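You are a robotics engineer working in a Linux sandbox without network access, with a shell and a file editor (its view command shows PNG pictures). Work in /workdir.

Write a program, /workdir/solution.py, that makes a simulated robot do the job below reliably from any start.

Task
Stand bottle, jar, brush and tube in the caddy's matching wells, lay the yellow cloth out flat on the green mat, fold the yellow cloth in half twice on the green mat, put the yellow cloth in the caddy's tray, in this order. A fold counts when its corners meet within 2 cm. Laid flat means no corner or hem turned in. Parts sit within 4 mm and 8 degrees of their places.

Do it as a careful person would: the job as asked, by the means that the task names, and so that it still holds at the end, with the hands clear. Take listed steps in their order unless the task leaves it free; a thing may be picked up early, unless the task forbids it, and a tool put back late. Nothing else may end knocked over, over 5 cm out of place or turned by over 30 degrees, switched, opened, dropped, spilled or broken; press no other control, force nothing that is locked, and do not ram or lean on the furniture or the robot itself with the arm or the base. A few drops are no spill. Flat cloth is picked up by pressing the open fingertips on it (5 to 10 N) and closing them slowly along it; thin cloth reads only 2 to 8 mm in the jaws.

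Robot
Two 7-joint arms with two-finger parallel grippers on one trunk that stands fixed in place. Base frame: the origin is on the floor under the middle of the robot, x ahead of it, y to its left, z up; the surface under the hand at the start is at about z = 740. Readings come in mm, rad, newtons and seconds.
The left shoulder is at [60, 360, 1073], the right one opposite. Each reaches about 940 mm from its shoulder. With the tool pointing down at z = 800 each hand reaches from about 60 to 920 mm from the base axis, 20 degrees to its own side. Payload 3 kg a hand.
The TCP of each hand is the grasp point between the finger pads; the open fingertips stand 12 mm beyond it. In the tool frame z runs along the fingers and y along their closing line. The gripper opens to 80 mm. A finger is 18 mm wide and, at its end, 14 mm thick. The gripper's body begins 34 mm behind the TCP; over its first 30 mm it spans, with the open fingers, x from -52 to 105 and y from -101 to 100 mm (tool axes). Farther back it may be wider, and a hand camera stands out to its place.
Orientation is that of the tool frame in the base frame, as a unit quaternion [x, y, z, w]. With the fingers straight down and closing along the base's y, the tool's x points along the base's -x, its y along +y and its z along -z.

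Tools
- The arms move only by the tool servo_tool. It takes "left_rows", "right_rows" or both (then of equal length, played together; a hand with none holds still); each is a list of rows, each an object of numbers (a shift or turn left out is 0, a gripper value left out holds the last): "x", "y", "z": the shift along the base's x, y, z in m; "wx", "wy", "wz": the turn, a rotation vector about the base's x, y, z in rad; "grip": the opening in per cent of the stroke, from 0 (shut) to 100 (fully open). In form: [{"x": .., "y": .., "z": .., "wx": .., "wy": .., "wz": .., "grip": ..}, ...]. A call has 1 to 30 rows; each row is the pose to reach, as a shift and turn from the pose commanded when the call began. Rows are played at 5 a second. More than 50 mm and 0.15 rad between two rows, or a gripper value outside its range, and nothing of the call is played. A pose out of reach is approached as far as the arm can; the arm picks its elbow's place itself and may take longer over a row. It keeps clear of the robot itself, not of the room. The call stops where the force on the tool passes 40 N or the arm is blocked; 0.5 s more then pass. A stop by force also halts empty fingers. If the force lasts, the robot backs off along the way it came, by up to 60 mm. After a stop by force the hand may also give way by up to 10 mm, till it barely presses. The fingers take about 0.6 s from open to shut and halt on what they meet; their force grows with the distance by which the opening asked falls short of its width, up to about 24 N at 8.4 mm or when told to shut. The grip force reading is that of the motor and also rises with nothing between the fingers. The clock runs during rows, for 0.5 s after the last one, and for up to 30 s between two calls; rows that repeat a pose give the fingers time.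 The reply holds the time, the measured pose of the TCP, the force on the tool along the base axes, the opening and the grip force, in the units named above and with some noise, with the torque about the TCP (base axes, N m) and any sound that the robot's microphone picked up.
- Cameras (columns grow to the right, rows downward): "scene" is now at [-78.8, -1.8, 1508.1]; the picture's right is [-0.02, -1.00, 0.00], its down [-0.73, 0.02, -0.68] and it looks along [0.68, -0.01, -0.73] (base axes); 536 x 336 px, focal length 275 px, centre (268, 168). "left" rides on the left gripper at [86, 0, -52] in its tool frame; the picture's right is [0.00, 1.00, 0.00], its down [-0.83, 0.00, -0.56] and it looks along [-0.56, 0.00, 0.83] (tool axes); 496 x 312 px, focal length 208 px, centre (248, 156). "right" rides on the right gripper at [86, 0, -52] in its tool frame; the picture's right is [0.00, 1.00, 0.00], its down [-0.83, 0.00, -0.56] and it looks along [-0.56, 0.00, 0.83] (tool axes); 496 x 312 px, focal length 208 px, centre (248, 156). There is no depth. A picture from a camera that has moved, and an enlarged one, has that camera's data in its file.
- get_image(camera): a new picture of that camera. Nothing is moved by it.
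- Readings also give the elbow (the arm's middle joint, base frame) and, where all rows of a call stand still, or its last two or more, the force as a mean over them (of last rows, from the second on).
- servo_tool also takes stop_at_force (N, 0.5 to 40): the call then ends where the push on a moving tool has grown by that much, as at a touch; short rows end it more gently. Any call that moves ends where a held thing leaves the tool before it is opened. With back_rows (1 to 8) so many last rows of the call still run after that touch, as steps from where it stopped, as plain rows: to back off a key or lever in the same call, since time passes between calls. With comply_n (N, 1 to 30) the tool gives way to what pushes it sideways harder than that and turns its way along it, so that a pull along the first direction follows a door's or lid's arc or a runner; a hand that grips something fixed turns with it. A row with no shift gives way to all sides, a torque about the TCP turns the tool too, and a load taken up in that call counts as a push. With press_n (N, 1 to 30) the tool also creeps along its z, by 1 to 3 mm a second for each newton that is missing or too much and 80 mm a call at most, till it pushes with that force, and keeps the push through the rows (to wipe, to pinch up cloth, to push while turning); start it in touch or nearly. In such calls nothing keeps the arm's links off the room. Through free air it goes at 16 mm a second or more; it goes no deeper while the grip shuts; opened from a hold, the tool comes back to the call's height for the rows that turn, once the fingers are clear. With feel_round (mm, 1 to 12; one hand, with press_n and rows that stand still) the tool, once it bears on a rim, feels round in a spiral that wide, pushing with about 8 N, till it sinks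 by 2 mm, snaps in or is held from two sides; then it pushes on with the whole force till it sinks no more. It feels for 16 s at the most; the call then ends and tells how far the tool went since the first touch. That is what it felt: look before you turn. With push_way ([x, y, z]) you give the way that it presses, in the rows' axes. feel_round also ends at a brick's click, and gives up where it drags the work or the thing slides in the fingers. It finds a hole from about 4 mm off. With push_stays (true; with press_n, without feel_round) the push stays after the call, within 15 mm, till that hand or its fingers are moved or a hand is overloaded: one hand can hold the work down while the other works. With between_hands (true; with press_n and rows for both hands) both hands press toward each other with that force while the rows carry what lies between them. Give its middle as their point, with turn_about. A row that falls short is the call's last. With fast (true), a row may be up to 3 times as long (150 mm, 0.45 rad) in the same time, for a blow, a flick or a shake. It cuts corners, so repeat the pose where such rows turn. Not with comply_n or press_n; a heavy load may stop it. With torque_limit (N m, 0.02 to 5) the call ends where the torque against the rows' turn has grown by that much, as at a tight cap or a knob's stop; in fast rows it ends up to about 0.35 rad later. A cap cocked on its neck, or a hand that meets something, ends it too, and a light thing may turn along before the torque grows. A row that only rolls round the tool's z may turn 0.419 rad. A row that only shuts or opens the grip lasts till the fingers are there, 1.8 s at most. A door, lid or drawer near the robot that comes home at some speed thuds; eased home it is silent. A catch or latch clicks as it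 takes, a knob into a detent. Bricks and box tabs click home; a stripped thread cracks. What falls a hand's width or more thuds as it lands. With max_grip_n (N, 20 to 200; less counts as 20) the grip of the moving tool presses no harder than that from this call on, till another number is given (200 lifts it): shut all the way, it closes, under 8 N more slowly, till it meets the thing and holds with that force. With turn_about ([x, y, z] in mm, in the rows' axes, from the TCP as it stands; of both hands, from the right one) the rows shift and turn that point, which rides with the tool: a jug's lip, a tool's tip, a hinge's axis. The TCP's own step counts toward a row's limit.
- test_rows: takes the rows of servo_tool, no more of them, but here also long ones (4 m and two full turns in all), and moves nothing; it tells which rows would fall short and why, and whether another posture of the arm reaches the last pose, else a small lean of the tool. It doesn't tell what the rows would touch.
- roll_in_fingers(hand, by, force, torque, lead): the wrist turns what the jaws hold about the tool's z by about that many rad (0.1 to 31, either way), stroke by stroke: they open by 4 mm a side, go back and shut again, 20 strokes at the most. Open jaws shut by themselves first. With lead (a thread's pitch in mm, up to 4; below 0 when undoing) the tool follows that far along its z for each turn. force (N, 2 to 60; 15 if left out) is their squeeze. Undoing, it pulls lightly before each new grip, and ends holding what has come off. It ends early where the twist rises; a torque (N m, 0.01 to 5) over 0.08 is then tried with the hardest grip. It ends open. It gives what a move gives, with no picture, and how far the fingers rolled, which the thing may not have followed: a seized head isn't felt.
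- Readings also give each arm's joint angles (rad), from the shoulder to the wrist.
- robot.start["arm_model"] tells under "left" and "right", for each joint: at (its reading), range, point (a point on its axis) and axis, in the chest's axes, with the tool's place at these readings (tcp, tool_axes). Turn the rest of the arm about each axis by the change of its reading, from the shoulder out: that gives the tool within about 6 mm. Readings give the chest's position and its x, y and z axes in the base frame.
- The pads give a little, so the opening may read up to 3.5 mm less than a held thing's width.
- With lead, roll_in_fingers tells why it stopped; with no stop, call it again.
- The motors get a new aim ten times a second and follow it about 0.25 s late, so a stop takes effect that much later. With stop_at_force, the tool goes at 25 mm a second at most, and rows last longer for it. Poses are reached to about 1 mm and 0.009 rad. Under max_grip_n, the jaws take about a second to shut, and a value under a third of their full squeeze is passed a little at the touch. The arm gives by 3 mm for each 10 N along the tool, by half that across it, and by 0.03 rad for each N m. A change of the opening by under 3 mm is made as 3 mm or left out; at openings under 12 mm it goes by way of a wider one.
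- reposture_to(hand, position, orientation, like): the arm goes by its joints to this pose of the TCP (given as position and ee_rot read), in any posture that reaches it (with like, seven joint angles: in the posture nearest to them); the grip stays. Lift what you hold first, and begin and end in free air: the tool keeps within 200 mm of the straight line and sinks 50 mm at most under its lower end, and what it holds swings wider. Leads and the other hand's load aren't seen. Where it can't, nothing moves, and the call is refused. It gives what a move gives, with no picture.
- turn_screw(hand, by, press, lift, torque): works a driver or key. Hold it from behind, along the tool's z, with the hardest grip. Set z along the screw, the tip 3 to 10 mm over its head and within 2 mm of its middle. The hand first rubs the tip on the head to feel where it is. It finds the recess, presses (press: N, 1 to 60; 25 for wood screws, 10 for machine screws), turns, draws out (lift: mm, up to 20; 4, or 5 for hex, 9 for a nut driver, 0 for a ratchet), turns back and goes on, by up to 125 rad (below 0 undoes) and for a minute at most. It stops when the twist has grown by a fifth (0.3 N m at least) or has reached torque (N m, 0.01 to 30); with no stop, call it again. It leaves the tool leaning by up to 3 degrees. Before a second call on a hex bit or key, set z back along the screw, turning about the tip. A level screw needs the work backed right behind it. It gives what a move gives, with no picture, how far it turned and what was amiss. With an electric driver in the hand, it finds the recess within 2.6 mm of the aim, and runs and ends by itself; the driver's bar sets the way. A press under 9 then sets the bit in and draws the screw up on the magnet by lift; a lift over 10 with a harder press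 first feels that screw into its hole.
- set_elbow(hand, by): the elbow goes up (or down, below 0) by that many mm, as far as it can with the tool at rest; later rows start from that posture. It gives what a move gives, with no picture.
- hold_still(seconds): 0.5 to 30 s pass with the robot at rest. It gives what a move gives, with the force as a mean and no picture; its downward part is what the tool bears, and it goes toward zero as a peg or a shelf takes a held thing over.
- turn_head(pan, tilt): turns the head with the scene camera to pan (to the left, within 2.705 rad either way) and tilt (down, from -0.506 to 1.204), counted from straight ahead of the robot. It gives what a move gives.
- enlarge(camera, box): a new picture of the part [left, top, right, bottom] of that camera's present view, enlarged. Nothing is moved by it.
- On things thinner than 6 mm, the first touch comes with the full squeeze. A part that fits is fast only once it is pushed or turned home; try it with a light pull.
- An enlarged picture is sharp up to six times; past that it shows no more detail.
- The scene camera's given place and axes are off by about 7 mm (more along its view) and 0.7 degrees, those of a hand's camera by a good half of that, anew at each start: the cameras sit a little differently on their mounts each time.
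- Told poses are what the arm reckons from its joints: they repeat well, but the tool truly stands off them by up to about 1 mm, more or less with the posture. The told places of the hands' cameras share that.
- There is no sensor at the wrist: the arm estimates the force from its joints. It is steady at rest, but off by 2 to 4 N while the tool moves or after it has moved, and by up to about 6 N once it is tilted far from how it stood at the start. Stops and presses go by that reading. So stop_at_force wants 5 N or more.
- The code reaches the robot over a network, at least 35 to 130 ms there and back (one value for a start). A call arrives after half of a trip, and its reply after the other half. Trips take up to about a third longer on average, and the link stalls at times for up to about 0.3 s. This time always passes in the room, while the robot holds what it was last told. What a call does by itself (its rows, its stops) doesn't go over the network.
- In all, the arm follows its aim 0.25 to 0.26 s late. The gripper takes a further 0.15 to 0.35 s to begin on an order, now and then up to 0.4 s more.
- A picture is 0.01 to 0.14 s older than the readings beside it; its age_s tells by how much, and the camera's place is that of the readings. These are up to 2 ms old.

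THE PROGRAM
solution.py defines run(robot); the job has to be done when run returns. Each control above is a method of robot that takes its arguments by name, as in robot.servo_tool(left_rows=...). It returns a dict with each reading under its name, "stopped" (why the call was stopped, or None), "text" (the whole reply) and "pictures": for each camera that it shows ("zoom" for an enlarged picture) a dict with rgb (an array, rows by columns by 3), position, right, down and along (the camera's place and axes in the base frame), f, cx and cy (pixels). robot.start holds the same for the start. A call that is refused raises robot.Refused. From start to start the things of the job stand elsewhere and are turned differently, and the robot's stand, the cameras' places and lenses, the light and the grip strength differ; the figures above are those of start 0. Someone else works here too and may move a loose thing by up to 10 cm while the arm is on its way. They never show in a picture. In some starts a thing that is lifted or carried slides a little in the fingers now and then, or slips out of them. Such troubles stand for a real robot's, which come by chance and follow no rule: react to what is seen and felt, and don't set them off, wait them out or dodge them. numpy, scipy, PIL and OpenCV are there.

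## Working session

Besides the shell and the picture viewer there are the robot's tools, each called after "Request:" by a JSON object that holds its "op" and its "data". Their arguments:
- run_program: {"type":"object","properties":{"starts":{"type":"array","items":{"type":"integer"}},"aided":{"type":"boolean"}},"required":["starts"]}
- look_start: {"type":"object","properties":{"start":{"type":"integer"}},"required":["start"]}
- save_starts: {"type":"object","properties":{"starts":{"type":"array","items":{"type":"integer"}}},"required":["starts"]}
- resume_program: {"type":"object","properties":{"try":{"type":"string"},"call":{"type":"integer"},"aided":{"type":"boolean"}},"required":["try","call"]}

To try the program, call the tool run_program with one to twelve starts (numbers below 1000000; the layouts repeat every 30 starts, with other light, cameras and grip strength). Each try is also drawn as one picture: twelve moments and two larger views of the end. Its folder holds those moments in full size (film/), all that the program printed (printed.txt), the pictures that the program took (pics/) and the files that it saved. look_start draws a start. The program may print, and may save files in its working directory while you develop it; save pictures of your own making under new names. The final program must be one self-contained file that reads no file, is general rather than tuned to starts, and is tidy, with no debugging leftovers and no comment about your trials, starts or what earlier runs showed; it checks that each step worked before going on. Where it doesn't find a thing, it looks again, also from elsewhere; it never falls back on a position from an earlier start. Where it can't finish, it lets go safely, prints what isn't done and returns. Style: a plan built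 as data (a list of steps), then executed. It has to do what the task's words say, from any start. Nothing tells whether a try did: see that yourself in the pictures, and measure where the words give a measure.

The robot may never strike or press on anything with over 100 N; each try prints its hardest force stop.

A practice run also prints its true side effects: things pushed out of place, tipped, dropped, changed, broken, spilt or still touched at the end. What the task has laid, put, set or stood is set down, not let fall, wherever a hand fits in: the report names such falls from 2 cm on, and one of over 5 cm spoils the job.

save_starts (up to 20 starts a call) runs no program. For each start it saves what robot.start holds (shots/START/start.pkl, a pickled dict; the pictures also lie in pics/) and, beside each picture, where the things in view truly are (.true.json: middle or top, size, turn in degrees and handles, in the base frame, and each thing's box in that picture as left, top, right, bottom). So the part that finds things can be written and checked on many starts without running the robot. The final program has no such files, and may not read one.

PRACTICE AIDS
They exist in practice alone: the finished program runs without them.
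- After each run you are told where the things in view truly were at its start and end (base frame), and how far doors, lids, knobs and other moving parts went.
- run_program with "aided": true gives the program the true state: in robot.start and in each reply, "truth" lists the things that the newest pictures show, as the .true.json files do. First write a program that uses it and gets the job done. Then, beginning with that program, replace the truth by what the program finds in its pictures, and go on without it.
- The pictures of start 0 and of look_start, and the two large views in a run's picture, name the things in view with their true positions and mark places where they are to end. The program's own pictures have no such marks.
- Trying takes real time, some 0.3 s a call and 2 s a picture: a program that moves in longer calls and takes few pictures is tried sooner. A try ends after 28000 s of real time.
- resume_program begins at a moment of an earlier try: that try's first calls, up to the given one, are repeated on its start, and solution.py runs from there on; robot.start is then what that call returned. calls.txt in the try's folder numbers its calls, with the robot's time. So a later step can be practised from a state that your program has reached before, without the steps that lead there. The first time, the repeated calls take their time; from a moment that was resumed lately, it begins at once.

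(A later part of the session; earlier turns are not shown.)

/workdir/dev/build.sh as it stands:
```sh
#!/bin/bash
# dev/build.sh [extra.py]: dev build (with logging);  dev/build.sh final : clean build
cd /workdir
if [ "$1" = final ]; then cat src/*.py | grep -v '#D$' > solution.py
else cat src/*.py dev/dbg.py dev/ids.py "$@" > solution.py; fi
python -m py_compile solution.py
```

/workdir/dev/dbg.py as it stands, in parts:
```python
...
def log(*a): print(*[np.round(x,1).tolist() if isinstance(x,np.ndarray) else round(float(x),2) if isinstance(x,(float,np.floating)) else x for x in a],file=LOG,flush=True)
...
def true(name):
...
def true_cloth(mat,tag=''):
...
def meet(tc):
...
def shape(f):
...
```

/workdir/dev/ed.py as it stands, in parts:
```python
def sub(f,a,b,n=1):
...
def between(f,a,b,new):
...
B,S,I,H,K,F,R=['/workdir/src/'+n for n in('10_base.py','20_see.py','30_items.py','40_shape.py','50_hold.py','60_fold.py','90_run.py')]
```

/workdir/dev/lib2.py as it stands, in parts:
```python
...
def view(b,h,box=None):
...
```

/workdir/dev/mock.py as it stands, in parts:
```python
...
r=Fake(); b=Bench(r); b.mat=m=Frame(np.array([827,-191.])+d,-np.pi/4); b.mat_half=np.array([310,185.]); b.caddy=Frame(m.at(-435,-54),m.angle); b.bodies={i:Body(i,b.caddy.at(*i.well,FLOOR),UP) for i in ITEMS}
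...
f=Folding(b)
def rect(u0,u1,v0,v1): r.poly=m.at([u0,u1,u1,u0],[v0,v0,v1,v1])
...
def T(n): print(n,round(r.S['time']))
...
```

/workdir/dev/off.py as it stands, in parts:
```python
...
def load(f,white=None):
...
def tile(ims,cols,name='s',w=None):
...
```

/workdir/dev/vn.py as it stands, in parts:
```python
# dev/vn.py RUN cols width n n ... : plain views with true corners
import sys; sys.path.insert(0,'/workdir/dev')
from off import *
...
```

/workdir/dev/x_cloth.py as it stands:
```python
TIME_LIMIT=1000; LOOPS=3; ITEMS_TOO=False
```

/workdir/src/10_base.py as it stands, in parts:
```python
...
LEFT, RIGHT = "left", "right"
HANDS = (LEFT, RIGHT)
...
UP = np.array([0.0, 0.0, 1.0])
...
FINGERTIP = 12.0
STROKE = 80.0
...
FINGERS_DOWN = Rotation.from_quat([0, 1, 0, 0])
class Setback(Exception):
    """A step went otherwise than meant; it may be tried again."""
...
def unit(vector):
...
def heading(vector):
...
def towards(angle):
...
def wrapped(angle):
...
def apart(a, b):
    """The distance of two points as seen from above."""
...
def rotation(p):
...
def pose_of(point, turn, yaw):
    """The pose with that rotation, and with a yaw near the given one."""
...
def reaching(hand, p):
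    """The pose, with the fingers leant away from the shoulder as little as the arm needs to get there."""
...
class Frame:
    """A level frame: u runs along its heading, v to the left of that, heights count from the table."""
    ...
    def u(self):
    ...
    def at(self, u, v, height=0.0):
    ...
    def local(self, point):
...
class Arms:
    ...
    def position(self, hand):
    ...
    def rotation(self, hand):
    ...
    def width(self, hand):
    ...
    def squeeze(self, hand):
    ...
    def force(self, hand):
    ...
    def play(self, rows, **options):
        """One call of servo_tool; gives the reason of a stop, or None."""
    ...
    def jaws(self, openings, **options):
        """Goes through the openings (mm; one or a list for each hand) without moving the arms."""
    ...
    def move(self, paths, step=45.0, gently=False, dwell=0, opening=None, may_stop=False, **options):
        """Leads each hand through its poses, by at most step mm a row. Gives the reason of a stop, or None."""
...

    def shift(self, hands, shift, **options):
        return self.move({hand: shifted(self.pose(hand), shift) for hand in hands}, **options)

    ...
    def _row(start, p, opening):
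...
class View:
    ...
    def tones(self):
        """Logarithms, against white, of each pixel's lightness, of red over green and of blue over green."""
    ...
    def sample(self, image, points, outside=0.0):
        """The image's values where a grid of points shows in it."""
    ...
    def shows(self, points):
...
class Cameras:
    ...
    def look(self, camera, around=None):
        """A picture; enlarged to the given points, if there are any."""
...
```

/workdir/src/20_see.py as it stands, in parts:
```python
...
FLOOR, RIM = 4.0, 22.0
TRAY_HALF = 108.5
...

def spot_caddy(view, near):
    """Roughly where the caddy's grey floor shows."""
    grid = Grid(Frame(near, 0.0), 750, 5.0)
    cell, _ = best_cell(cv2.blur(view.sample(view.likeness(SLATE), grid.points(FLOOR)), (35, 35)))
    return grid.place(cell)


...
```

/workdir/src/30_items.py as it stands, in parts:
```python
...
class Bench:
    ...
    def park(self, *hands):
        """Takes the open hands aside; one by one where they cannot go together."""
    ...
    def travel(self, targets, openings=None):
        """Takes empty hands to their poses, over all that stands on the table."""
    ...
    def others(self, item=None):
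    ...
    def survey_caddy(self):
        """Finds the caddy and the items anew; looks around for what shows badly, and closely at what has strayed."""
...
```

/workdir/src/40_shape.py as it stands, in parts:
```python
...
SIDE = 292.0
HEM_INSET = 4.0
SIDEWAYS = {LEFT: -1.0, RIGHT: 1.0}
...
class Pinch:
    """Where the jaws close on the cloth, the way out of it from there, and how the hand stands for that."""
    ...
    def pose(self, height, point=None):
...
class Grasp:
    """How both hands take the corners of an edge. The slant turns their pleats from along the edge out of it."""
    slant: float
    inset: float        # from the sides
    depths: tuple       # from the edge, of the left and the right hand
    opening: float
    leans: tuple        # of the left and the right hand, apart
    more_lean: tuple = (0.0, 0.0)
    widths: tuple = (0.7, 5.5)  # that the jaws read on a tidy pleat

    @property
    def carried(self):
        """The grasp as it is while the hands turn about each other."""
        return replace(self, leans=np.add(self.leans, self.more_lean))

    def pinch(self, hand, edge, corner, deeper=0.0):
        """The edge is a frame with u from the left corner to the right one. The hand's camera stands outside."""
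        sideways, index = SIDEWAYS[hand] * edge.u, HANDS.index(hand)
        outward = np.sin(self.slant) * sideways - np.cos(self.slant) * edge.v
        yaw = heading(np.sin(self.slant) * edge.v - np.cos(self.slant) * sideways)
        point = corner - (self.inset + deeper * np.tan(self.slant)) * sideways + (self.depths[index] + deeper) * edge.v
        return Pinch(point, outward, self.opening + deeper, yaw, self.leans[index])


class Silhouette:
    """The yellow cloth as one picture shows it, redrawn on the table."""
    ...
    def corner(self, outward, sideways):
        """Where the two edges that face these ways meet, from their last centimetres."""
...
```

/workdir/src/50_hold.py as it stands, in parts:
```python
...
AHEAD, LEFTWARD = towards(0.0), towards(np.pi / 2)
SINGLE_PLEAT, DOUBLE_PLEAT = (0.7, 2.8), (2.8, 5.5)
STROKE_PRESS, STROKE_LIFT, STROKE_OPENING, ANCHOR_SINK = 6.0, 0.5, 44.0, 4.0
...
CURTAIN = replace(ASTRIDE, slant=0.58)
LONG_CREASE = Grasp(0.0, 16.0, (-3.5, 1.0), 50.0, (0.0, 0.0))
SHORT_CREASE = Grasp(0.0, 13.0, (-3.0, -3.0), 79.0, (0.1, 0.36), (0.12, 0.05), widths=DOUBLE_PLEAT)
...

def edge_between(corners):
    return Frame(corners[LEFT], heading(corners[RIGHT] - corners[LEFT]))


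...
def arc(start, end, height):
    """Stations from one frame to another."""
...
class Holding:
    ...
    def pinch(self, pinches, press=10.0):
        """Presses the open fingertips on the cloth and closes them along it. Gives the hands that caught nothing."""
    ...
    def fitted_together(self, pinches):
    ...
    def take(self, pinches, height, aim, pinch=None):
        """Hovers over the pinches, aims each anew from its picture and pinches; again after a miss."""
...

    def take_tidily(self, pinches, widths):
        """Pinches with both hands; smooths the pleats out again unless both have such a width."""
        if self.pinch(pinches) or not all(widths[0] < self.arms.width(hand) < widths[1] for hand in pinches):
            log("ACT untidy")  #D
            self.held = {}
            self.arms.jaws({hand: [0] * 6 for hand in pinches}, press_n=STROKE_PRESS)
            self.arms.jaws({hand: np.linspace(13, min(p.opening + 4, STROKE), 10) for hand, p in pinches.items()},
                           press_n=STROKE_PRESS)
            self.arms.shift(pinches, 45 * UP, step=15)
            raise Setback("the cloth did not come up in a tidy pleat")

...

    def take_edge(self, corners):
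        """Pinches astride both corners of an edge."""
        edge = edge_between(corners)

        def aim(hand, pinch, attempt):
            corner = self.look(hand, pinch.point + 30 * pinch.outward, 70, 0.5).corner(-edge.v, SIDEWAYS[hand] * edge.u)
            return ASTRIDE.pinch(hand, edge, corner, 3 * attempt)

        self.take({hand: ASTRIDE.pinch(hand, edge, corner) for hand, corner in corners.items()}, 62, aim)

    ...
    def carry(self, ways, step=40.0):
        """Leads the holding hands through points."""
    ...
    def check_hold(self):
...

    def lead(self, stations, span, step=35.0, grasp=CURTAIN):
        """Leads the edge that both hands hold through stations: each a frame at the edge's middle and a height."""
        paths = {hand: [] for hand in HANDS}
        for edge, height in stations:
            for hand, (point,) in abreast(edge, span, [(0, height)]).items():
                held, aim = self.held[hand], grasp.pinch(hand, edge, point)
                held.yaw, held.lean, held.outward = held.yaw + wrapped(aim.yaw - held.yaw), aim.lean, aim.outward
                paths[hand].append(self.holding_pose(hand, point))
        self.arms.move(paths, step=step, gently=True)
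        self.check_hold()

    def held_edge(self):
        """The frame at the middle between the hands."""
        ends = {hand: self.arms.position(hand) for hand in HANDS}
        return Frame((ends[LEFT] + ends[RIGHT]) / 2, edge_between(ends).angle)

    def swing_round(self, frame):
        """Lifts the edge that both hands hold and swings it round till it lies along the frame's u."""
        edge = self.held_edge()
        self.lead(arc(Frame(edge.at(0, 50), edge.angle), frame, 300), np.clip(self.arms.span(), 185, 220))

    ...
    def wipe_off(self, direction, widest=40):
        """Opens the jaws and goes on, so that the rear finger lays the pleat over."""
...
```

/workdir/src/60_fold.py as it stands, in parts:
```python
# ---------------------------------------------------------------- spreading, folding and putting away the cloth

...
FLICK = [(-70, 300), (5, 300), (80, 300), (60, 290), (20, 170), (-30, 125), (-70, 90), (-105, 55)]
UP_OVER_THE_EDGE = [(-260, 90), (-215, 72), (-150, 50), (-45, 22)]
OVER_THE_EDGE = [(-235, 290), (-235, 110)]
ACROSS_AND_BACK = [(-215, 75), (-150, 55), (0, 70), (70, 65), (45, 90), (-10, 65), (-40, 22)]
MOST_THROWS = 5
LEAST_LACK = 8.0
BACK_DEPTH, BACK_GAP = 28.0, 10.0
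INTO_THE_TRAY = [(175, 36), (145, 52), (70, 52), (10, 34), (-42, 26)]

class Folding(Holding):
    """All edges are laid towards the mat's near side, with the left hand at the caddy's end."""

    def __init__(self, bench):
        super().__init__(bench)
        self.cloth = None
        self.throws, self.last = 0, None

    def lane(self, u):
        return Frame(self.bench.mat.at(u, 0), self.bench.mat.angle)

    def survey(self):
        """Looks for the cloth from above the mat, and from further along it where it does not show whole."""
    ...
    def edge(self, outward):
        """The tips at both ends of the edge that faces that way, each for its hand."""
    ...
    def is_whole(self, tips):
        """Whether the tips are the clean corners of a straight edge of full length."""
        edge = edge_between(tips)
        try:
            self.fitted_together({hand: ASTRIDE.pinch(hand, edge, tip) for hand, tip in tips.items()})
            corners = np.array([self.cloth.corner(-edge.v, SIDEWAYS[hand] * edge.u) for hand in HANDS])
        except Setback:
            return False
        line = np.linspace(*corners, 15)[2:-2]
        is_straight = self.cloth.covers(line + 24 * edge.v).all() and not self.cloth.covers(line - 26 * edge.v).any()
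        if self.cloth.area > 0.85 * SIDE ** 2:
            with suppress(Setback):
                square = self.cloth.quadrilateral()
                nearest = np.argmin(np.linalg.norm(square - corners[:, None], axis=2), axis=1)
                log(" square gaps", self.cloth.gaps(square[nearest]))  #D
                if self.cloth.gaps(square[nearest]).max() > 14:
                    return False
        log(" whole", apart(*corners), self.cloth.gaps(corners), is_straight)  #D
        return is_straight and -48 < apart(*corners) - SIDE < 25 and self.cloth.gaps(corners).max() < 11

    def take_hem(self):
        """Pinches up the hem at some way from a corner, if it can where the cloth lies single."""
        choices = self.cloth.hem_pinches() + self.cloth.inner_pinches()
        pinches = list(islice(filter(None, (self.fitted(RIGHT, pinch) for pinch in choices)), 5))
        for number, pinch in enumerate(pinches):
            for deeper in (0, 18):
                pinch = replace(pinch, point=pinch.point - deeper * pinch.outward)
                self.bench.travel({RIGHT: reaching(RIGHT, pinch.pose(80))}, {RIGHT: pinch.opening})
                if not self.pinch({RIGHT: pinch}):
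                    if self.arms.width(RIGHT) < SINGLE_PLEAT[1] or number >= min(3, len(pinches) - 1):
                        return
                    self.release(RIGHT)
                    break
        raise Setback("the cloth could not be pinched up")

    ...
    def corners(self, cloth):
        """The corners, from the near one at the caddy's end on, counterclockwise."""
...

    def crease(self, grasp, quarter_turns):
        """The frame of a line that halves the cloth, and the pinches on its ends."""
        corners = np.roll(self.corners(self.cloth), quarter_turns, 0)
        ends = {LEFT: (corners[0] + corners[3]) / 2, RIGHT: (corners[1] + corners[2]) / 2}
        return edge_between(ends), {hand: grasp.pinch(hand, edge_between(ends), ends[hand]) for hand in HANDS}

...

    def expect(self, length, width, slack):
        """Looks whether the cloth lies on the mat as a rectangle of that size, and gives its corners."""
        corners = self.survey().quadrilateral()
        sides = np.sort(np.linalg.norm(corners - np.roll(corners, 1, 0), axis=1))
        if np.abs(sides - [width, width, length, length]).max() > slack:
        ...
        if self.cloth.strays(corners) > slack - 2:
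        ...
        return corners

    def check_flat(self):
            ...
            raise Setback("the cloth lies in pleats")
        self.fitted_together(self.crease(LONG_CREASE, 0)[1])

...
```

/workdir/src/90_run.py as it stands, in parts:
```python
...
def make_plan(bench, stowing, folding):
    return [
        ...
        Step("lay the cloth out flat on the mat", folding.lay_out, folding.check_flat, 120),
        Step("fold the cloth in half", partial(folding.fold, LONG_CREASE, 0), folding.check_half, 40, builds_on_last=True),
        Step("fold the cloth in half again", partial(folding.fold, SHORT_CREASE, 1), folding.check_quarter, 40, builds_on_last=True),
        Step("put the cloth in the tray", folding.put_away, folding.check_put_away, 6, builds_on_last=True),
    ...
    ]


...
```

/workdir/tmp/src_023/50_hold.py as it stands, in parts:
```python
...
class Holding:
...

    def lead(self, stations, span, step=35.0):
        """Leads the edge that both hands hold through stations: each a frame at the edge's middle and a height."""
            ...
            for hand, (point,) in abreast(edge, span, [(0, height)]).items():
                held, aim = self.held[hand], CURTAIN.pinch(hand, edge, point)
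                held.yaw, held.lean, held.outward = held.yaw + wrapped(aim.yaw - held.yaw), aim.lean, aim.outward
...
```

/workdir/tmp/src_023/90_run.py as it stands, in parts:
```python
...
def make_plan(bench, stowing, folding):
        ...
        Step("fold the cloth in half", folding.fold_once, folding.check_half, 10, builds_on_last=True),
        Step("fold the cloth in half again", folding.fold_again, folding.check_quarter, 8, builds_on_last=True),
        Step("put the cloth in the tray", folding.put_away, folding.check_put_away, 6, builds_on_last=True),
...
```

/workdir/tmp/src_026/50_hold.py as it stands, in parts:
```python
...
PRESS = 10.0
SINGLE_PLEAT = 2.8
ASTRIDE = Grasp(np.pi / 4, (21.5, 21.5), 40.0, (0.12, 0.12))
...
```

View /workdir/tmp/s.png

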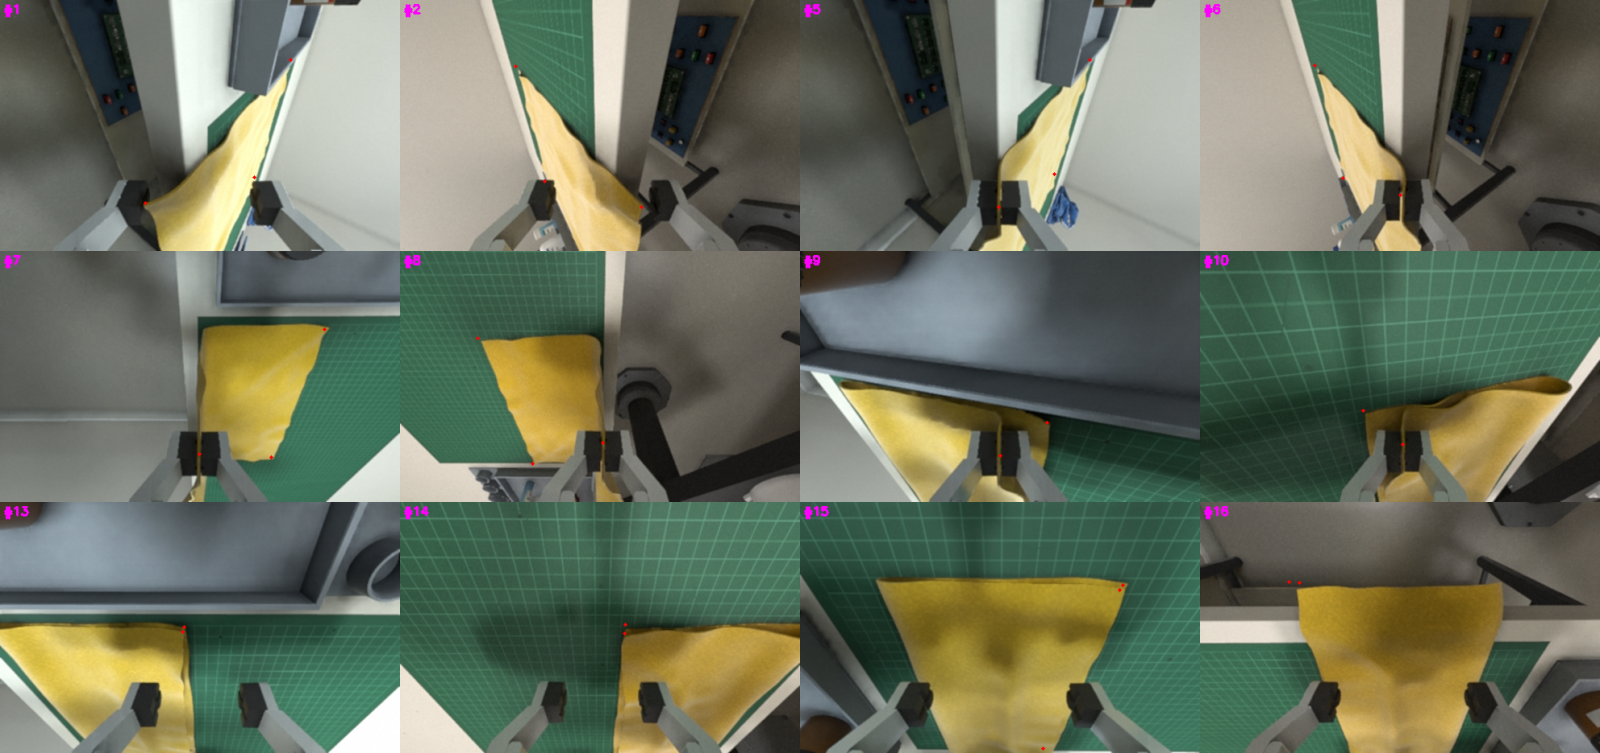

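```bash
cd /workdir && cat dev/ed.py && cat > /tmp/e1.py <<'EOF'
import sys; sys.path.insert(0,'/workdir/dev'); from ed import *
sub(B,'''    def shift(self, hands, shift, **options):''','''    def perform(self, paths, openings):
        """Plays one row for each pose, with the opening that belongs to it."""
        stop = self.play({hand: [self._row(self.pose(hand), p, opening) for p, opening in zip(path, openings)]
                          for hand, path in paths.items()})
        if stop:
            raise Setback(stop)

    def shift(self, hands, shift, **options):''')
sub(S,'''def spot_caddy(view, near):''','''def find_brink(view, line):
    """How far along a frame's v the light top of the table ends, going backwards from the frame's origin."""
    steps = np.arange(-80.0, 0.0, 0.5)
    points = line.at(*np.meshgrid(np.arange(-30.0, 31.0, 2.0), steps))
    light = np.median(view.sample(np.ascontiguousarray(view.tones[..., 0]), points), axis=1)
    rise = ndimage.gaussian_filter1d(light, 2, order=1) * (view.shows(points).mean(1) > 0.6)
    log(" brink", steps[np.argmax(rise)], rise.max())  #D
    if rise.max() < 0.02:
        raise Setback("the table's edge is not in sight")
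    return steps[np.argmax(rise)]


def spot_caddy(view, near):''')
between(H,'''    more_lean: tuple''','''    def pinch(self, hand, edge''','''
''')
sub(K,'SINGLE_PLEAT, DOUBLE_PLEAT = (0.7, 2.8), (2.8, 5.5)','SINGLE_PLEAT = 2.8')
between(K,'LONG_CREASE =','\n\ndef edge_between','')
between(K,'    def take_tidily(','    def take_edge(','')
sub(K,'def lead(self, stations, span, step=35.0, grasp=CURTAIN):','def lead(self, stations, span, step=35.0):')
sub(K,'grasp.pinch(hand, edge, point)','CURTAIN.pinch(hand, edge, point)')
sub(F,'SINGLE_PLEAT[1]','SINGLE_PLEAT')
sub(F,'UP_OVER_THE_EDGE = [(-260, 90), (-215, 72), (-150, 50), (-45, 22)]\n','')
EOF
python /tmp/e1.py; sed -n 22,45p src/40_shape.py; sed -n 1,14p src/50_hold.py
```

```text
def sub(f,a,b,n=1):
    s=open(f).read(); assert s.count(a)>=1,(f,a); open(f,'w').write(s.replace(a,b) if n==0 else s.replace(a,b,n))
def between(f,a,b,new):
    s=open(f).read(); i=s.index(a); j=s.index(b,i) if b else len(s); open(f,'w').write(s[:i]+new+s[j:])
B,S,I,H,K,F,R=['/workdir/src/'+n for n in('10_base.py','20_see.py','30_items.py','40_shape.py','50_hold.py','60_fold.py','90_run.py')]
        return pose(level(self.point if point is None else point, TABLE + height), self.yaw, self.lean, self.yaw)


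@dataclass(frozen=True)
class Grasp:
    """How both hands take the corners of an edge. The slant turns their pleats from along the edge out of it."""
    slant: float
    inset: float        # from the sides
    depths: tuple       # from the edge, of the left and the right hand
    opening: float
    leans: tuple        # of the left and the right hand, apart

    def pinch(self, hand, edge, corner, deeper=0.0):
        """The edge is a frame with u from the left corner to the right one. The hand's camera stands outside."""
        sideways, index = SIDEWAYS[hand] * edge.u, HANDS.index(hand)
        outward = np.sin(self.slant) * sideways - np.cos(self.slant) * edge.v
        yaw = heading(np.sin(self.slant) * edge.v - np.cos(self.slant) * sideways)
        point = corner - (self.inset + deeper * np.tan(self.slant)) * sideways + (self.depths[index] + deeper) * edge.v
        return Pinch(point, outward, self.opening + deeper, yaw, self.leans[index])


class Silhouette:
    """The yellow cloth as one picture shows it, redrawn on the table."""

# ---------------------------------------------------------------- holding the cloth

AHEAD, LEFTWARD = towards(0.0), towards(np.pi / 2)
SINGLE_PLEAT = 2.8
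STROKE_PRESS, STROKE_LIFT, STROKE_OPENING, ANCHOR_SINK = 6.0, 0.5, 44.0, 4.0
ASTRIDE = Grasp(np.pi / 4, 21.5, (21.5, 21.5), 40.0, (0.12, 0.12))
CURTAIN = replace(ASTRIDE, slant=0.58)


def edge_between(corners):
    return Frame(corners[LEFT], heading(corners[RIGHT] - corners[LEFT]))


def abreast(frame, span, profile):
```

```bash
cd /workdir && git -C /workdir status >/dev/null 2>&1; mv src/60_fold.py src/60_flat.py && sed -i "s/^B,S,I,H,K,F,R=.*/B,S,I,H,K,F,G,R=['\/workdir\/src\/'+n for n in('10_base.py','20_see.py','30_items.py','40_shape.py','50_hold.py','60_flat.py','70_fold.py','90_run.py')]/" dev/ed.py && cat > /tmp/e2.py <<'EOF'
import sys; sys.path.insert(0,'/workdir/dev'); from ed import *
between(H,'@dataclass(frozen=True)\nclass Grasp','class Silhouette','''def astride(hand, edge, corner, deeper=0.0, slant=np.pi / 4):
    """The pinch across a corner. The edge is a frame with u from its left corner to its right one."""
    sideways = SIDEWAYS[hand] * edge.u
    outward = np.sin(slant) * sideways - np.cos(slant) * edge.v
    yaw = heading(np.sin(slant) * edge.v - np.cos(slant) * sideways)
    return Pinch(corner + (CORNER_INSET + deeper) * (edge.v - sideways), outward, 40.0 + deeper, yaw, 0.12)


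''')
sub(H,'HEM_INSET = 4.0','HEM_INSET, CORNER_INSET = 4.0, 21.5')
between(K,'ASTRIDE = Grasp','\n\ndef edge_between','')
sub(K,'CURTAIN.pinch(hand, edge, point)','astride(hand, edge, point, slant=0.58)')
sub(K,'ASTRIDE.pinch(','astride(',0); sub(F,'ASTRIDE.pinch(','astride(',0)
s=open(F).read()
sub(F,'spreading, folding and putting away the cloth','laying the cloth out flat')
between(F,'BACK_DEPTH, BACK_GAP','\n\nclass Folding','')
sub(F,'class Folding(Holding):','class Spreading(Holding):')
between(F,'    def crease(self, grasp','    def expect(','')
between(F,'        self.fitted_together(self.crease(LONG_CREASE',None,'\n\n')
open(G,'w').write('''# ---------------------------------------------------------------- folding the cloth and putting it away

OVERHANG, FLAP = 19.0, 16.0     # of a hem beyond the table's edge, and beyond the fingertips that hold it
SLIDE_PRESS = 6.0

# Ways of the nearer fingertip of each hand, as (v, height, roll, opening). First from the table's edge ...
BEFORE_THE_EDGE = [(-50, 70, 0.2, 60), (-50, 10, 1.0, 60), (-45, -22, 1.0, 60)]
UNDER_THE_HEM = [(-6, -22, 1.0, 60)]
CLOSING = [(-4, 3, 1.0, opening) for opening in (60, 48, 36, 24, 14, 8, 3, 0, 0)]
RAISING = [(-4, 55, 0.6, 0), (-4, 150, 0.25, 0), (27, 140, 0.0, 0)]
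# ... then from the place on the cloth where it sets the hem down, and strokes the flap that it held forwards.
LOWERING = [(-45, 52, -0.2, 0), (0, 6, -0.25, 0)]
LAYING_OVER = [(-3, 6, -0.25, 10), (-6, 7, -0.125, 22), (-8, 10, 0, 36), (-8, 16, 0, 46), (-8, 16, 0, 46),
               (-1, 15, 0, 46), (5.5, 12.5, 0, 46), (11, 9, 0, 46), (18, 5, 0, 46)]

# The way of the strip's middle over the mat, as (u, v, turn), and of the packet's back over the tray, as (u, height).
QUARTER_TURN = [(-138, -70, -0.26), (-138, -58, -0.52), (-140, -48, -0.79), (-148, -42, -1.05), (-160, -38, -1.31),
                (-175, -34, -np.pi / 2)]
INTO_THE_TRAY = [(175, 36), (145, 52), (70, 52), (10, 34), (-42, 26)]
BACK_DEPTH, BACK_GAP = 28.0, 10.0


@dataclass(frozen=True)
class Fold:
    """How the near hem is laid on the far one."""
    lane: float     # where its middle is along the mat
    insets: dict    # of the hands from its ends
    leans: dict     # of the hands, apart
    bed: float      # the height of what it is laid on


FIRST_FOLD = Fold(-142.0, {LEFT: 14.0, RIGHT: 14.0}, {LEFT: 0.0, RIGHT: 0.0}, 3.0)
SECOND_FOLD = Fold(-175.0, {LEFT: 10.0, RIGHT: 14.0}, {LEFT: 0.2, RIGHT: 0.3}, 8.0)


def facing(hand, frame, u, v, height, lean=0.0):
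    """The pose in which the hand faces the other one along the frame's u."""
    yaw = frame.angle + np.pi * (hand == RIGHT)
    return pose(frame.at(u, v, height), yaw, lean, yaw)


def fingertip_way(frames, fold, way, bed=0.0):
    """The poses that lead the inner edge of each nearer fingertip that way through its hand's frame."""
    paths = {hand: [] for hand in HANDS}
    for (v, height, roll, opening), (hand, frame) in product(way, frames.items()):
        upright, rolled = facing(hand, frame, 0, v, bed + height, fold.leans[hand]), Rotation.from_rotvec(roll * frame.u)
        turn = rolled * rotation(upright)
        point = upright[:3] - FINGERTIP * turn.apply(UP) + opening / 2 * rolled.apply(frame.v)
        paths[hand].append(pose_of(point, turn, upright[5]))
    return paths


class Folding(Spreading):
    """Each fold slides the near hem over the table's edge, takes it by its faces and lays it on the far one."""

    def slide(self, frames, half, depth, leans):
        """Presses the open fingertips on the cloth, on both sides of the first frame, and goes through the others."""
        def poses(frame, height):
            return {hand: reaching(hand, facing(hand, frame, SIDEWAYS[hand] * half, depth, height, leans[hand]))
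                    for hand in HANDS}

        self.bench.travel(poses(frames[0], 45))
        self.arms.move(poses(frames[0], 24), step=8, stop_at_force=15, may_stop=True)
        self.arms.jaws(dict.fromkeys(HANDS, [STROKE] * 6), press_n=SLIDE_PRESS)
        self.arms.move({hand: [poses(frame, self.arms.height(hand))[hand] for frame in frames[1:]] for hand in HANDS},
                       step=10, gently=True, press_n=SLIDE_PRESS)
        log(" slid", [self.arms.height(h).round(1).item() for h in HANDS], [self.arms.force(h).tolist() for h in HANDS])  #D
        self.arms.shift(HANDS, 40 * UP, step=15)
        snap(self, "slid")  #D

    def find_hem(self, fold, ends):
        """From close by: the ends of the near hem, and for each hand the v of the table's edge."""
        mat, hem, ends, brinks = self.bench.mat, edge_between(ends), dict(ends), {}
        self.bench.travel({hand: reaching(hand, facing(hand, Frame(end, hem.angle), -SIDEWAYS[hand] * fold.insets[hand],
                                                       15, 90, fold.leans[hand])) for hand, end in ends.items()})
        for hand, end in ends.items():
            view, outward = self.cameras.look(hand), SIDEWAYS[hand] * hem.u
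            ends[hand] = Silhouette(view, end, 80, 0.5, fold.bed).corner(-hem.v, outward)
            border = Frame(mat.at(mat.local(end + 15 * outward)[0], -self.bench.mat_half[1]), mat.angle)
            brinks[hand] = find_brink(view, border) - self.bench.mat_half[1]
            log(" hem", hand, mat.local(end), mat.local(ends[hand]), brinks[hand]); true_cloth(mat, "hem")  #D
        return ends, brinks

    def overhang(self, fold, ends):
        """Slides the near hem over the table's edge. Gives its ends there, and a frame on that edge for each hand."""
        mat = self.bench.mat
        ends, brinks = self.find_hem(fold, ends)
        half = apart(*ends.values()) / 2
        aims = {hand: mat.at(fold.lane + SIDEWAYS[hand] * half, brinks[hand] - OVERHANG) for hand in HANDS}
        self.slide([middle_between(ends), middle_between(aims)], half - 15, 92, fold.leans)
        return aims, {hand: Frame(aim + OVERHANG * mat.v - SIDEWAYS[hand] * fold.insets[hand] * mat.u, mat.angle)
                      for hand, aim in aims.items()}

    def grip_hem(self, fold, frames):
        """Takes the overhanging hem from below and above. Where a hand misses it, both leave it as it lay."""
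        way = partial(fingertip_way, frames, fold)
        self.arms.move(way(BEFORE_THE_EDGE), step=25, opening=dict.fromkeys(HANDS, CLOSING[0][3]))
        self.arms.move(way(UNDER_THE_HEM), step=12, stop_at_force=15)
        self.arms.move(way(CLOSING[:1]), step=8)
        self.arms.perform(way(CLOSING[1:]), [opening for *_, opening in CLOSING[1:]])
        self.arms.jaws(dict.fromkeys(HANDS, [0, 0]))
        snap(self, "shut", HANDS)  #D
        if all(map(self.arms.holds, HANDS)):
            self.held = {hand: Pinch(frame.origin, -frame.v, 0.0, self.arms.yaw[hand]) for hand, frame in frames.items()}
            return True
        self.arms.perform(way(CLOSING[::-1]), [opening for *_, opening in CLOSING[::-1]])
        self.arms.move(way(UNDER_THE_HEM + BEFORE_THE_EDGE[::-1]), step=15)
        return False

    def aim_at_far_hem(self, fold, frames):
        """For each hand, the frame in which it has to set the hem down so that the corners meet."""
        far = {}
        for hand, frame in frames.items():
            cloth = Silhouette(self.cameras.look(hand), frame.at(0, 175), 110, 0.5, fold.bed)
            far[hand] = frame.local(cloth.corner(frame.v, SIDEWAYS[hand] * frame.u))
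            log(" far", hand, self.bench.mat.local(frame.at(*far[hand]))); true_cloth(self.bench.mat, "apex")  #D
        aside = np.mean([far[hand][0] - SIDEWAYS[hand] * fold.insets[hand] for hand in HANDS])
        return {hand: Frame(frame.at(aside, far[hand][1] - FLAP), frame.angle) for hand, frame in frames.items()}

    def fold(self, fold):
        self.throws, self.last = MOST_THROWS, None
        ends = dict(zip(HANDS, self.corners(self.cloth)))
        for _ in range(3):
            ends, frames = self.overhang(fold, ends)
            if self.grip_hem(fold, frames):
                break
        else:
            raise Setback("the hem could not be gripped")
        self.arms.move(fingertip_way(frames, fold, RAISING), step=15, gently=True)
        self.check_hold()
        way = partial(fingertip_way, self.aim_at_far_hem(fold, frames), fold, bed=fold.bed)
        self.arms.move(way(LOWERING), step=12, gently=True)
        snap(self, "down", HANDS)  #D
        self.check_hold()
        self.arms.perform(way(LAYING_OVER), [opening for *_, opening in LAYING_OVER])
        self.held = {}
        self.arms.jaws(dict.fromkeys(HANDS, [LAYING_OVER[-1][3]] * 6), press_n=SLIDE_PRESS)
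        self.arms.shift(HANDS, 45 * UP, step=15)
        snap(self, "folded", HANDS)  #D

    def fold_again(self):
        """Turns the strip till it lies across the mat, and folds it."""
        mat, (a, b, c, d) = self.bench.mat, self.corners(self.cloth)
        if apart(a, b) > apart(a, d):
            way = [Frame(mat.at(u, v), mat.angle + turn) for u, v, turn in QUARTER_TURN]
            self.slide([middle_between({LEFT: (a + d) / 2, RIGHT: (b + c) / 2}), *way], 90, 0, FIRST_FOLD.leans)
            self.check_half()
        self.fold(SECOND_FOLD)

    def take_back(self):
        """Holds the packet down with one finger, and sweeps its back up against it with the other."""
        def astride_back(cloth, attempt=0):
            left, right, *_ = self.corners(cloth)
            back, depth = Frame((left + right) / 2, heading(left - right)), BACK_DEPTH + 3 * attempt
            return Pinch(back.at(0, (BACK_GAP - depth) / 2), back.v, depth + BACK_GAP, back.angle)

        def aim(hand, pinch, attempt):
            self.arms.shift([hand], -45 * towards(pinch.yaw))
            return astride_back(self.look(hand, pinch.point, 200), attempt)

        self.take({RIGHT: astride_back(self.cloth)}, 170, aim, self.scoop)

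    def put_away(self):
        """Takes the packet by its back, turns it on the mat and draws it over the rim into the tray."""
        self.bench.survey_caddy()
        self.bench.park(LEFT)
        self.take_back()
        tray, held, start = self.bench.caddy, self.held[RIGHT], self.arms.position(RIGHT)
        turn = arc(Frame(start - 50 * held.outward, held.yaw), Frame(tray.at(240, -8), tray.angle + np.pi / 2), 28)
        self.arms.move({RIGHT: [reaching(RIGHT, pose(frame.at(0, 50, height), frame.angle)) for frame, height in turn]},
                       step=15, gently=True)
        snap(self, "turned")  #D
        held.yaw, held.lean, held.outward = turn[-1][0].angle, 0.0, -tray.u
        self.carry({RIGHT: [tray.at(u, -8, height) for u, height in INTO_THE_TRAY]}, step=15)
        snap(self, "drawn")  #D
        self.wipe_off(-tray.u, 20)

    def check_half(self):
        self.expect(SIDE, SIDE / 2, 24)

    def check_quarter(self):
        self.expect(SIDE / 2, SIDE / 2, 28)

    def check_put_away(self):
        tray = self.bench.caddy
        self.bench.park(*HANDS)
        self.bench.travel({LEFT: pose(tray.at(0, -20, 240), tray.angle + np.pi / 2)})
        rough = Silhouette(self.cameras.look(LEFT), tray.origin, 300, height=FLOOR + 4)
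        margins = rough.outline + 30 * unit(rough.outline - rough.middle)
        self.cloth = Silhouette(self.cameras.look(LEFT, margins), rough.middle, 300, height=FLOOR + 4)
        true_cloth(tray, "intray"); shape(self)  #D
        if np.abs(tray.local(self.cloth.outline)).max() > TRAY_HALF:
            raise Setback("the cloth does not lie within the tray")


''')
sub(K,'''def abreast(frame''','''def middle_between(corners):
    return Frame((corners[LEFT] + corners[RIGHT]) / 2, edge_between(corners).angle)


def abreast(frame''')
between(K,'    def held_edge(self):','    def swing_round','')
sub(K,'edge = self.held_edge()','edge = middle_between({hand: self.arms.position(hand) for hand in HANDS})')
sub(R,'partial(folding.fold, LONG_CREASE, 0)','partial(folding.fold, FIRST_FOLD)')
sub(R,'partial(folding.fold, SHORT_CREASE, 1)','folding.fold_again')
EOF
python /tmp/e2.py && cat >> dev/dbg.py <<'EOF'
def snap(f,tag,cams=()):
    n0=DBG['n']+1
    for c in cams or ['scene']: f.cameras.look(c)
    true_cloth(f.bench.mat,tag); log(' snap',tag,'#%d'%n0,f.arms.readings['time'],'w',*[f.arms.width(h) for h in HANDS],'g',*[f.arms.squeeze(h) for h in HANDS])
EOF
tail -30 src/60_flat.py
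cat > /tmp/t.py <<'EOF'
import sys; sys.path.insert(0,'/workdir/dev')
from off import *
def old(point,R,yaw):
    axis=R.apply(UP); p=pose(point,0.0,np.arccos(np.clip(-axis[2],-1,1)),heading(axis))
    p[5]=yaw+wrapped((Rotation.from_rotvec([-p[4],p[3],0])*R*FINGERS_DOWN.inv()).as_rotvec()[2]-yaw); return p
rng=np.random.default_rng(0); e=0
for k in range(500):
    p=np.r_[0,0,0,rng.uniform(-.9,.9,2),rng.uniform(-4,4)]; y=p[5]+rng.uniform(-2,2)
    e=max(e,np.abs(pose_of(p[:3],rotation(p),y)-p).max(),np.abs(old(p[:3],rotation(p),y)-p).max())
print(e)
mat=Frame(np.array([827,-191.]),-np.pi/4)
def log(*a): print(*a)
import off; off.log=log
for run,ns,bed in (('051',(7,8),3),('052',(7,8),8)):
  for n,h in zip(ns,HANDS):
    v=load(f'/workdir/runs/{run}_start4/views/%03d.pkl'%n); u=mat.local(v.state[h+'_position'])[0]
    for b in (bed,2,5): print(run,h,b,mat.local(Silhouette(v,mat.at(u,-30),110,.5,b).corner(mat.v,SIDEWAYS[h]*mat.u)))
    print(np.c_[mat.local(np.array(true(v,'yellow cloth')['own_corners'])),np.array(true(v,'yellow cloth')['own_corners'])[:,2]-740].round().tolist())
    print(find_brink(v,Frame(mat.at(u+SIDEWAYS[h]*30,-185),mat.angle))-185)
EOF
python /tmp/t.py
```

```text
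        self.last = move

    def corners(self, cloth):
        """The corners, from the near one at the caddy's end on, counterclockwise."""
        corners = cloth.quadrilateral()
        return np.roll(corners, -np.argmin(corners @ (self.bench.mat.u + self.bench.mat.v)), 0)

    def expect(self, length, width, slack):
        """Looks whether the cloth lies on the mat as a rectangle of that size, and gives its corners."""
        corners = self.survey().quadrilateral()
        sides = np.sort(np.linalg.norm(corners - np.roll(corners, 1, 0), axis=1))
        if np.abs(sides - [width, width, length, length]).max() > slack:
            raise Setback(f"the sides of the cloth measure {', '.join(f'{side:.0f}' for side in sides)} mm")
        if self.cloth.strays(corners) > slack - 2:
            raise Setback("a hem of the cloth is out of line")
        if not self.bench.is_over_mat(corners, 12):
            raise Setback("the cloth does not lie wholly on the mat")
        return corners

    def check_flat(self):
        corners = self.expect(SIDE, SIDE, 16)
        tips = np.array([self.cloth.tip(corner - self.cloth.middle) for corner in corners])
        gaps, sharpness = self.cloth.gaps(corners), self.cloth.sharpness(tips)
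        log(" sharp", sharpness * 100)  #D
        if ((gaps > 15) | (sharpness < np.where(gaps > 9, 0.66, 0.645))).any():
            raise Setback("a corner of the cloth is turned in")
        if self.cloth.area < 0.97 * SIDE ** 2:
            raise Setback("the cloth lies in pleats")


1.790234627208065e-15
051 left 3 [-301.2  -37.1]
051 left 2 [-300.9  -36.6]
051 left 5 [-301.9  -38.6]
[[-298.0, -34.0, 7.0], [-291.0, -180.0, 158.0], [-4.0, -181.0, 154.0], [-13.0, -27.0, 1.0]]
 brink -19.0 0.057227943
-204.0
051 right 3 [-32.5 -85.2]
051 right 2 [-15.8 -83.9]
051 right 5 [-14.4 -86.1]
[[-298.0, -34.0, 7.0], [-291.0, -180.0, 158.0], [-4.0, -181.0, 154.0], [-13.0, -27.0, 1.0]]
 brink -19.5 0.07502587
-204.5
052 left 8 [-266.4  -21.9]
052 left 2 [-263.6  -16.6]
052 left 5 [-265.   -19.4]
[[-116.0, -30.0, 5.0], [-117.0, -33.0, 6.0], [-117.0, -180.0, 155.0], [-120.0, -181.0, 156.0]]
 brink -19.0 0.0300918
-204.0
052 right 8 [-117.2  -36. ]
052 right 2 [-120.3  -30.7]
052 right 5 [-118.6  -33.2]
[[-116.0, -30.0, 5.0], [-117.0, -33.0, 6.0], [-117.0, -180.0, 155.0], [-120.0, -181.0, 156.0]]
 brink -20.5 0.033805232
-205.5
```

```bash
cd /workdir && cat > /tmp/t.py <<'EOF'
import sys; sys.path.insert(0,'/workdir/dev')
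from off import *
mat=Frame(np.array([827,-191.]),-np.pi/4); ims=[]
for run,ns,bed in (('051',(7,8),3),('052',(7,8),8)):
  for n,h in zip(ns,HANDS):
    v=load(f'/workdir/runs/{run}_start4/views/%03d.pkl'%n); u=mat.local(v.state[h+'_position'])[0]; print(v.white)
    s=Silhouette(v,mat.at(u,-30),110,.5,bed); im=v.sample(v.rgb,s.grid.points(bed)); im[s.mask^ndimage.binary_erosion(s.mask,iterations=2)]=(255,0,0); ims+=[v.rgb,im[::-1]]
tile(ims,4,w=400)
EOF
python /tmp/t.py
```

```text
[168. 163. 129.]
[195. 161.  90.]
[154. 158. 147.]
[149. 143. 128.]
```

View /workdir/tmp/s.png

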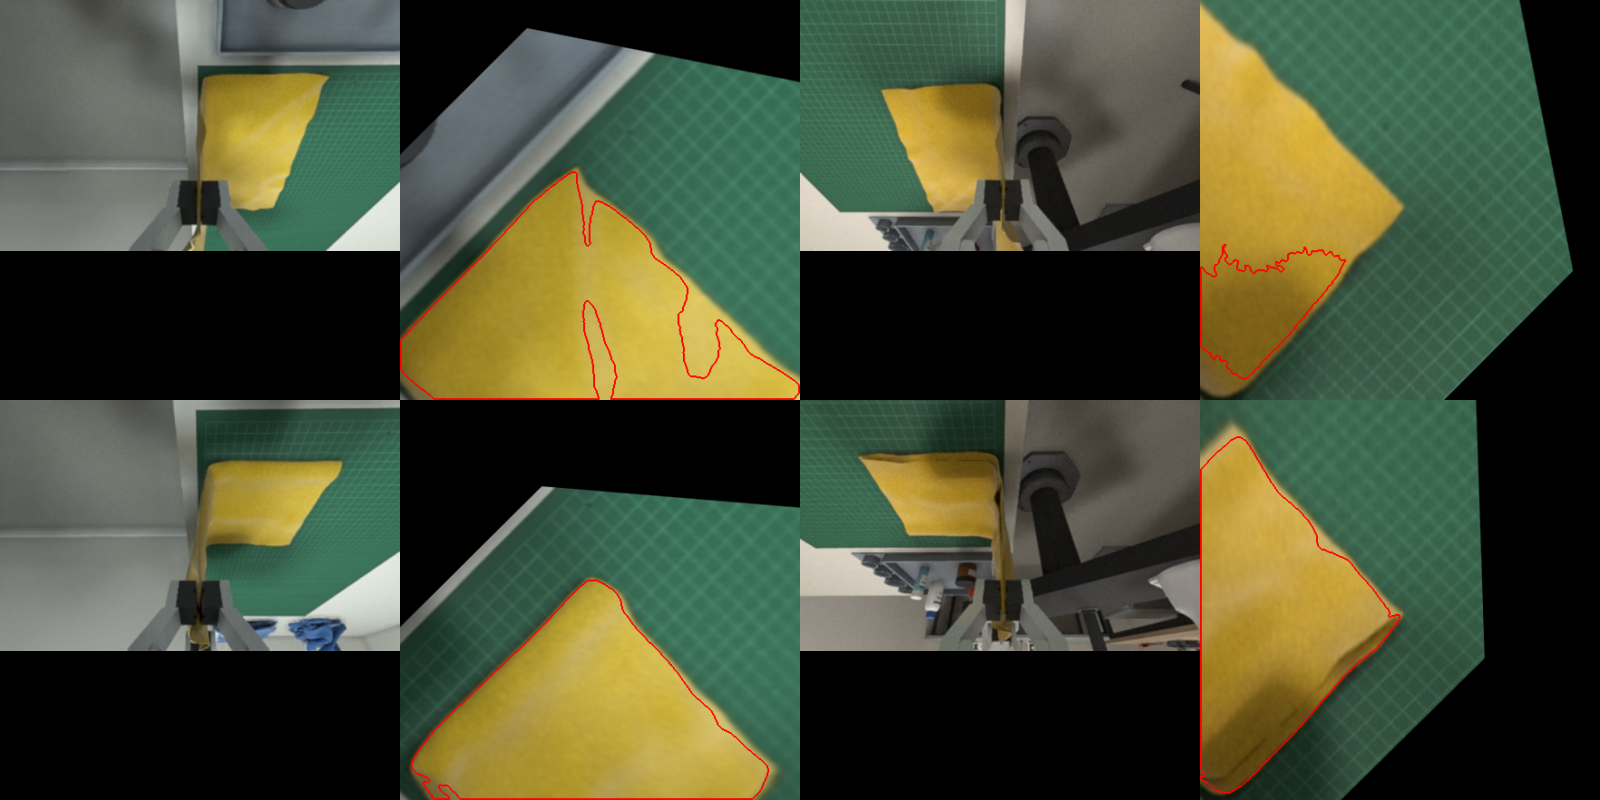

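```bash
cd /workdir && cat > dev/mock_script.py <<'EOF'
DBG['bench']=b
r.reposture_to=lambda **k: dict(r.S)
b.survey_caddy=lambda:None
find_brink=lambda view,line:-22.
b.park(*HANDS)
def hook(name,fn):
    old=getattr(f,name)
    def new(*a,**k): out=old(*a,**k); fn(*a); return out
    setattr(f,name,new)
hook('grip_hem',lambda fold,fr: rect(*((-288,4) if fold is FIRST_FOLD else (-248,-102)),-207,-30))
hook('slide',lambda frames,half,*a: half==90 and rect(-248,-102,-180,112))
rect(-271,21,-148,144); f.survey(); f.fold(FIRST_FOLD); T('fold1'); rect(-288,4,-170,-24); f.check_half()
f.fold_again(); T('fold2'); rect(-248,-102,-170,-24); f.check_quarter(); f.put_away(); T('tray'); rect(-508,-362,-127,19); f.check_put_away(); f.survey()
EOF
dev/build.sh dev/x_cloth.py && for d in "0 0" "0 70" "-35 35" "-35 106" "-70 70"; do echo "== $d"; python dev/mock.py $d 2>&1 | tail -12; done
```

```text
== 0 0
fold1 37
  ! ['<module>', 'fold_again', 'new', 'slide', 'travel', 'move'] gap -20 room 57 []
  ! ['<module>', 'fold_again', 'new', 'slide', 'move'] gap -20 room 36 []
  ! ['<module>', 'fold_again', 'new', 'slide', 'move'] gap -20 room 26 []
  ! ['<module>', 'fold_again', 'fold', 'overhang', 'new', 'slide', 'move'] gap 24 room 4 []
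  ! ['<module>', 'fold_again', 'fold', 'overhang', 'new', 'slide', 'shift', 'move'] gap 24 room 4 []
fold2 96
tray 129
== 0 70
  ! ['<module>', 'fold', 'move'] gap 52 room 19 ['right']
fold1 38
  ! ['<module>', 'fold_again', 'new', 'slide', 'travel', 'move'] gap -9 room 57 []
  ! ['<module>', 'fold_again', 'new', 'slide', 'move'] gap -9 room 36 []
  ! ['<module>', 'fold_again', 'new', 'slide', 'move'] gap -9 room 26 []
  ! ['<module>', 'fold_again', 'new', 'slide', 'shift', 'move'] gap 7 room 49 []
  ! ['<module>', 'fold_again', 'check_half', 'expect', 'survey', 'park', '_withdraw', 'move'] gap 7 room 57 []
  ! ['<module>', 'fold_again', 'fold', 'overhang', 'new', 'slide', 'move'] gap 33 room 4 []
  ! ['<module>', 'fold_again', 'fold', 'overhang', 'new', 'slide', 'shift', 'move'] gap 33 room 4 []
fold2 97
tray 130
== -35 35
fold1 37
  ! ['<module>', 'fold_again', 'new', 'slide', 'travel', 'move'] gap -14 room 57 []
  ! ['<module>', 'fold_again', 'new', 'slide', 'move'] gap -14 room 36 []
  ! ['<module>', 'fold_again', 'new', 'slide', 'move'] gap -14 room 26 []
  ! ['<module>', 'fold_again', 'fold', 'overhang', 'new', 'slide', 'move'] gap 31 room 4 []
  ! ['<module>', 'fold_again', 'fold', 'overhang', 'new', 'slide', 'shift', 'move'] gap 31 room 4 []
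fold2 96
tray 129
== -35 106
fold1 38
  ! ['<module>', 'fold_again', 'new', 'slide', 'travel', 'move'] gap -3 room 57 []
  ! ['<module>', 'fold_again', 'new', 'slide', 'move'] gap -3 room 36 []
  ! ['<module>', 'fold_again', 'new', 'slide', 'move'] gap -3 room 26 []
  ! ['<module>', 'fold_again', 'new', 'slide', 'shift', 'move'] gap 2 room 49 []
  ! ['<module>', 'fold_again', 'check_half', 'expect', 'survey', 'park', '_withdraw', 'move'] gap 2 room 57 []
  ! ['<module>', 'fold_again', 'fold', 'overhang', 'new', 'slide', 'move'] gap 33 room 4 []
  ! ['<module>', 'fold_again', 'fold', 'overhang', 'new', 'slide', 'shift', 'move'] gap 33 room 4 []
fold2 98
  ! ['<module>', 'put_away', 'wipe_off', 'shift', 'move'] gap 4 room 7 []
tray 130
  ! ['<module>', 'check_put_away', 'park', '_withdraw', 'move'] gap 4 room 47 []
== -70 70
fold1 38
  ! ['<module>', 'fold_again', 'new', 'slide', 'travel', 'move'] gap -8 room 57 []
  ! ['<module>', 'fold_again', 'new', 'slide', 'move'] gap -8 room 36 []
  ! ['<module>', 'fold_again', 'new', 'slide', 'move'] gap -8 room 26 []
  ! ['<module>', 'fold_again', 'new', 'slide', 'shift', 'move'] gap 9 room 49 []
  ! ['<module>', 'fold_again', 'check_half', 'expect', 'survey', 'park', '_withdraw', 'move'] gap 9 room 57 []
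  ! ['<module>', 'fold_again', 'fold', 'overhang', 'new', 'slide', 'move'] gap 33 room 4 []
  ! ['<module>', 'fold_again', 'fold', 'overhang', 'new', 'slide', 'shift', 'move'] gap 33 room 4 []
fold2 97
tray 129
```

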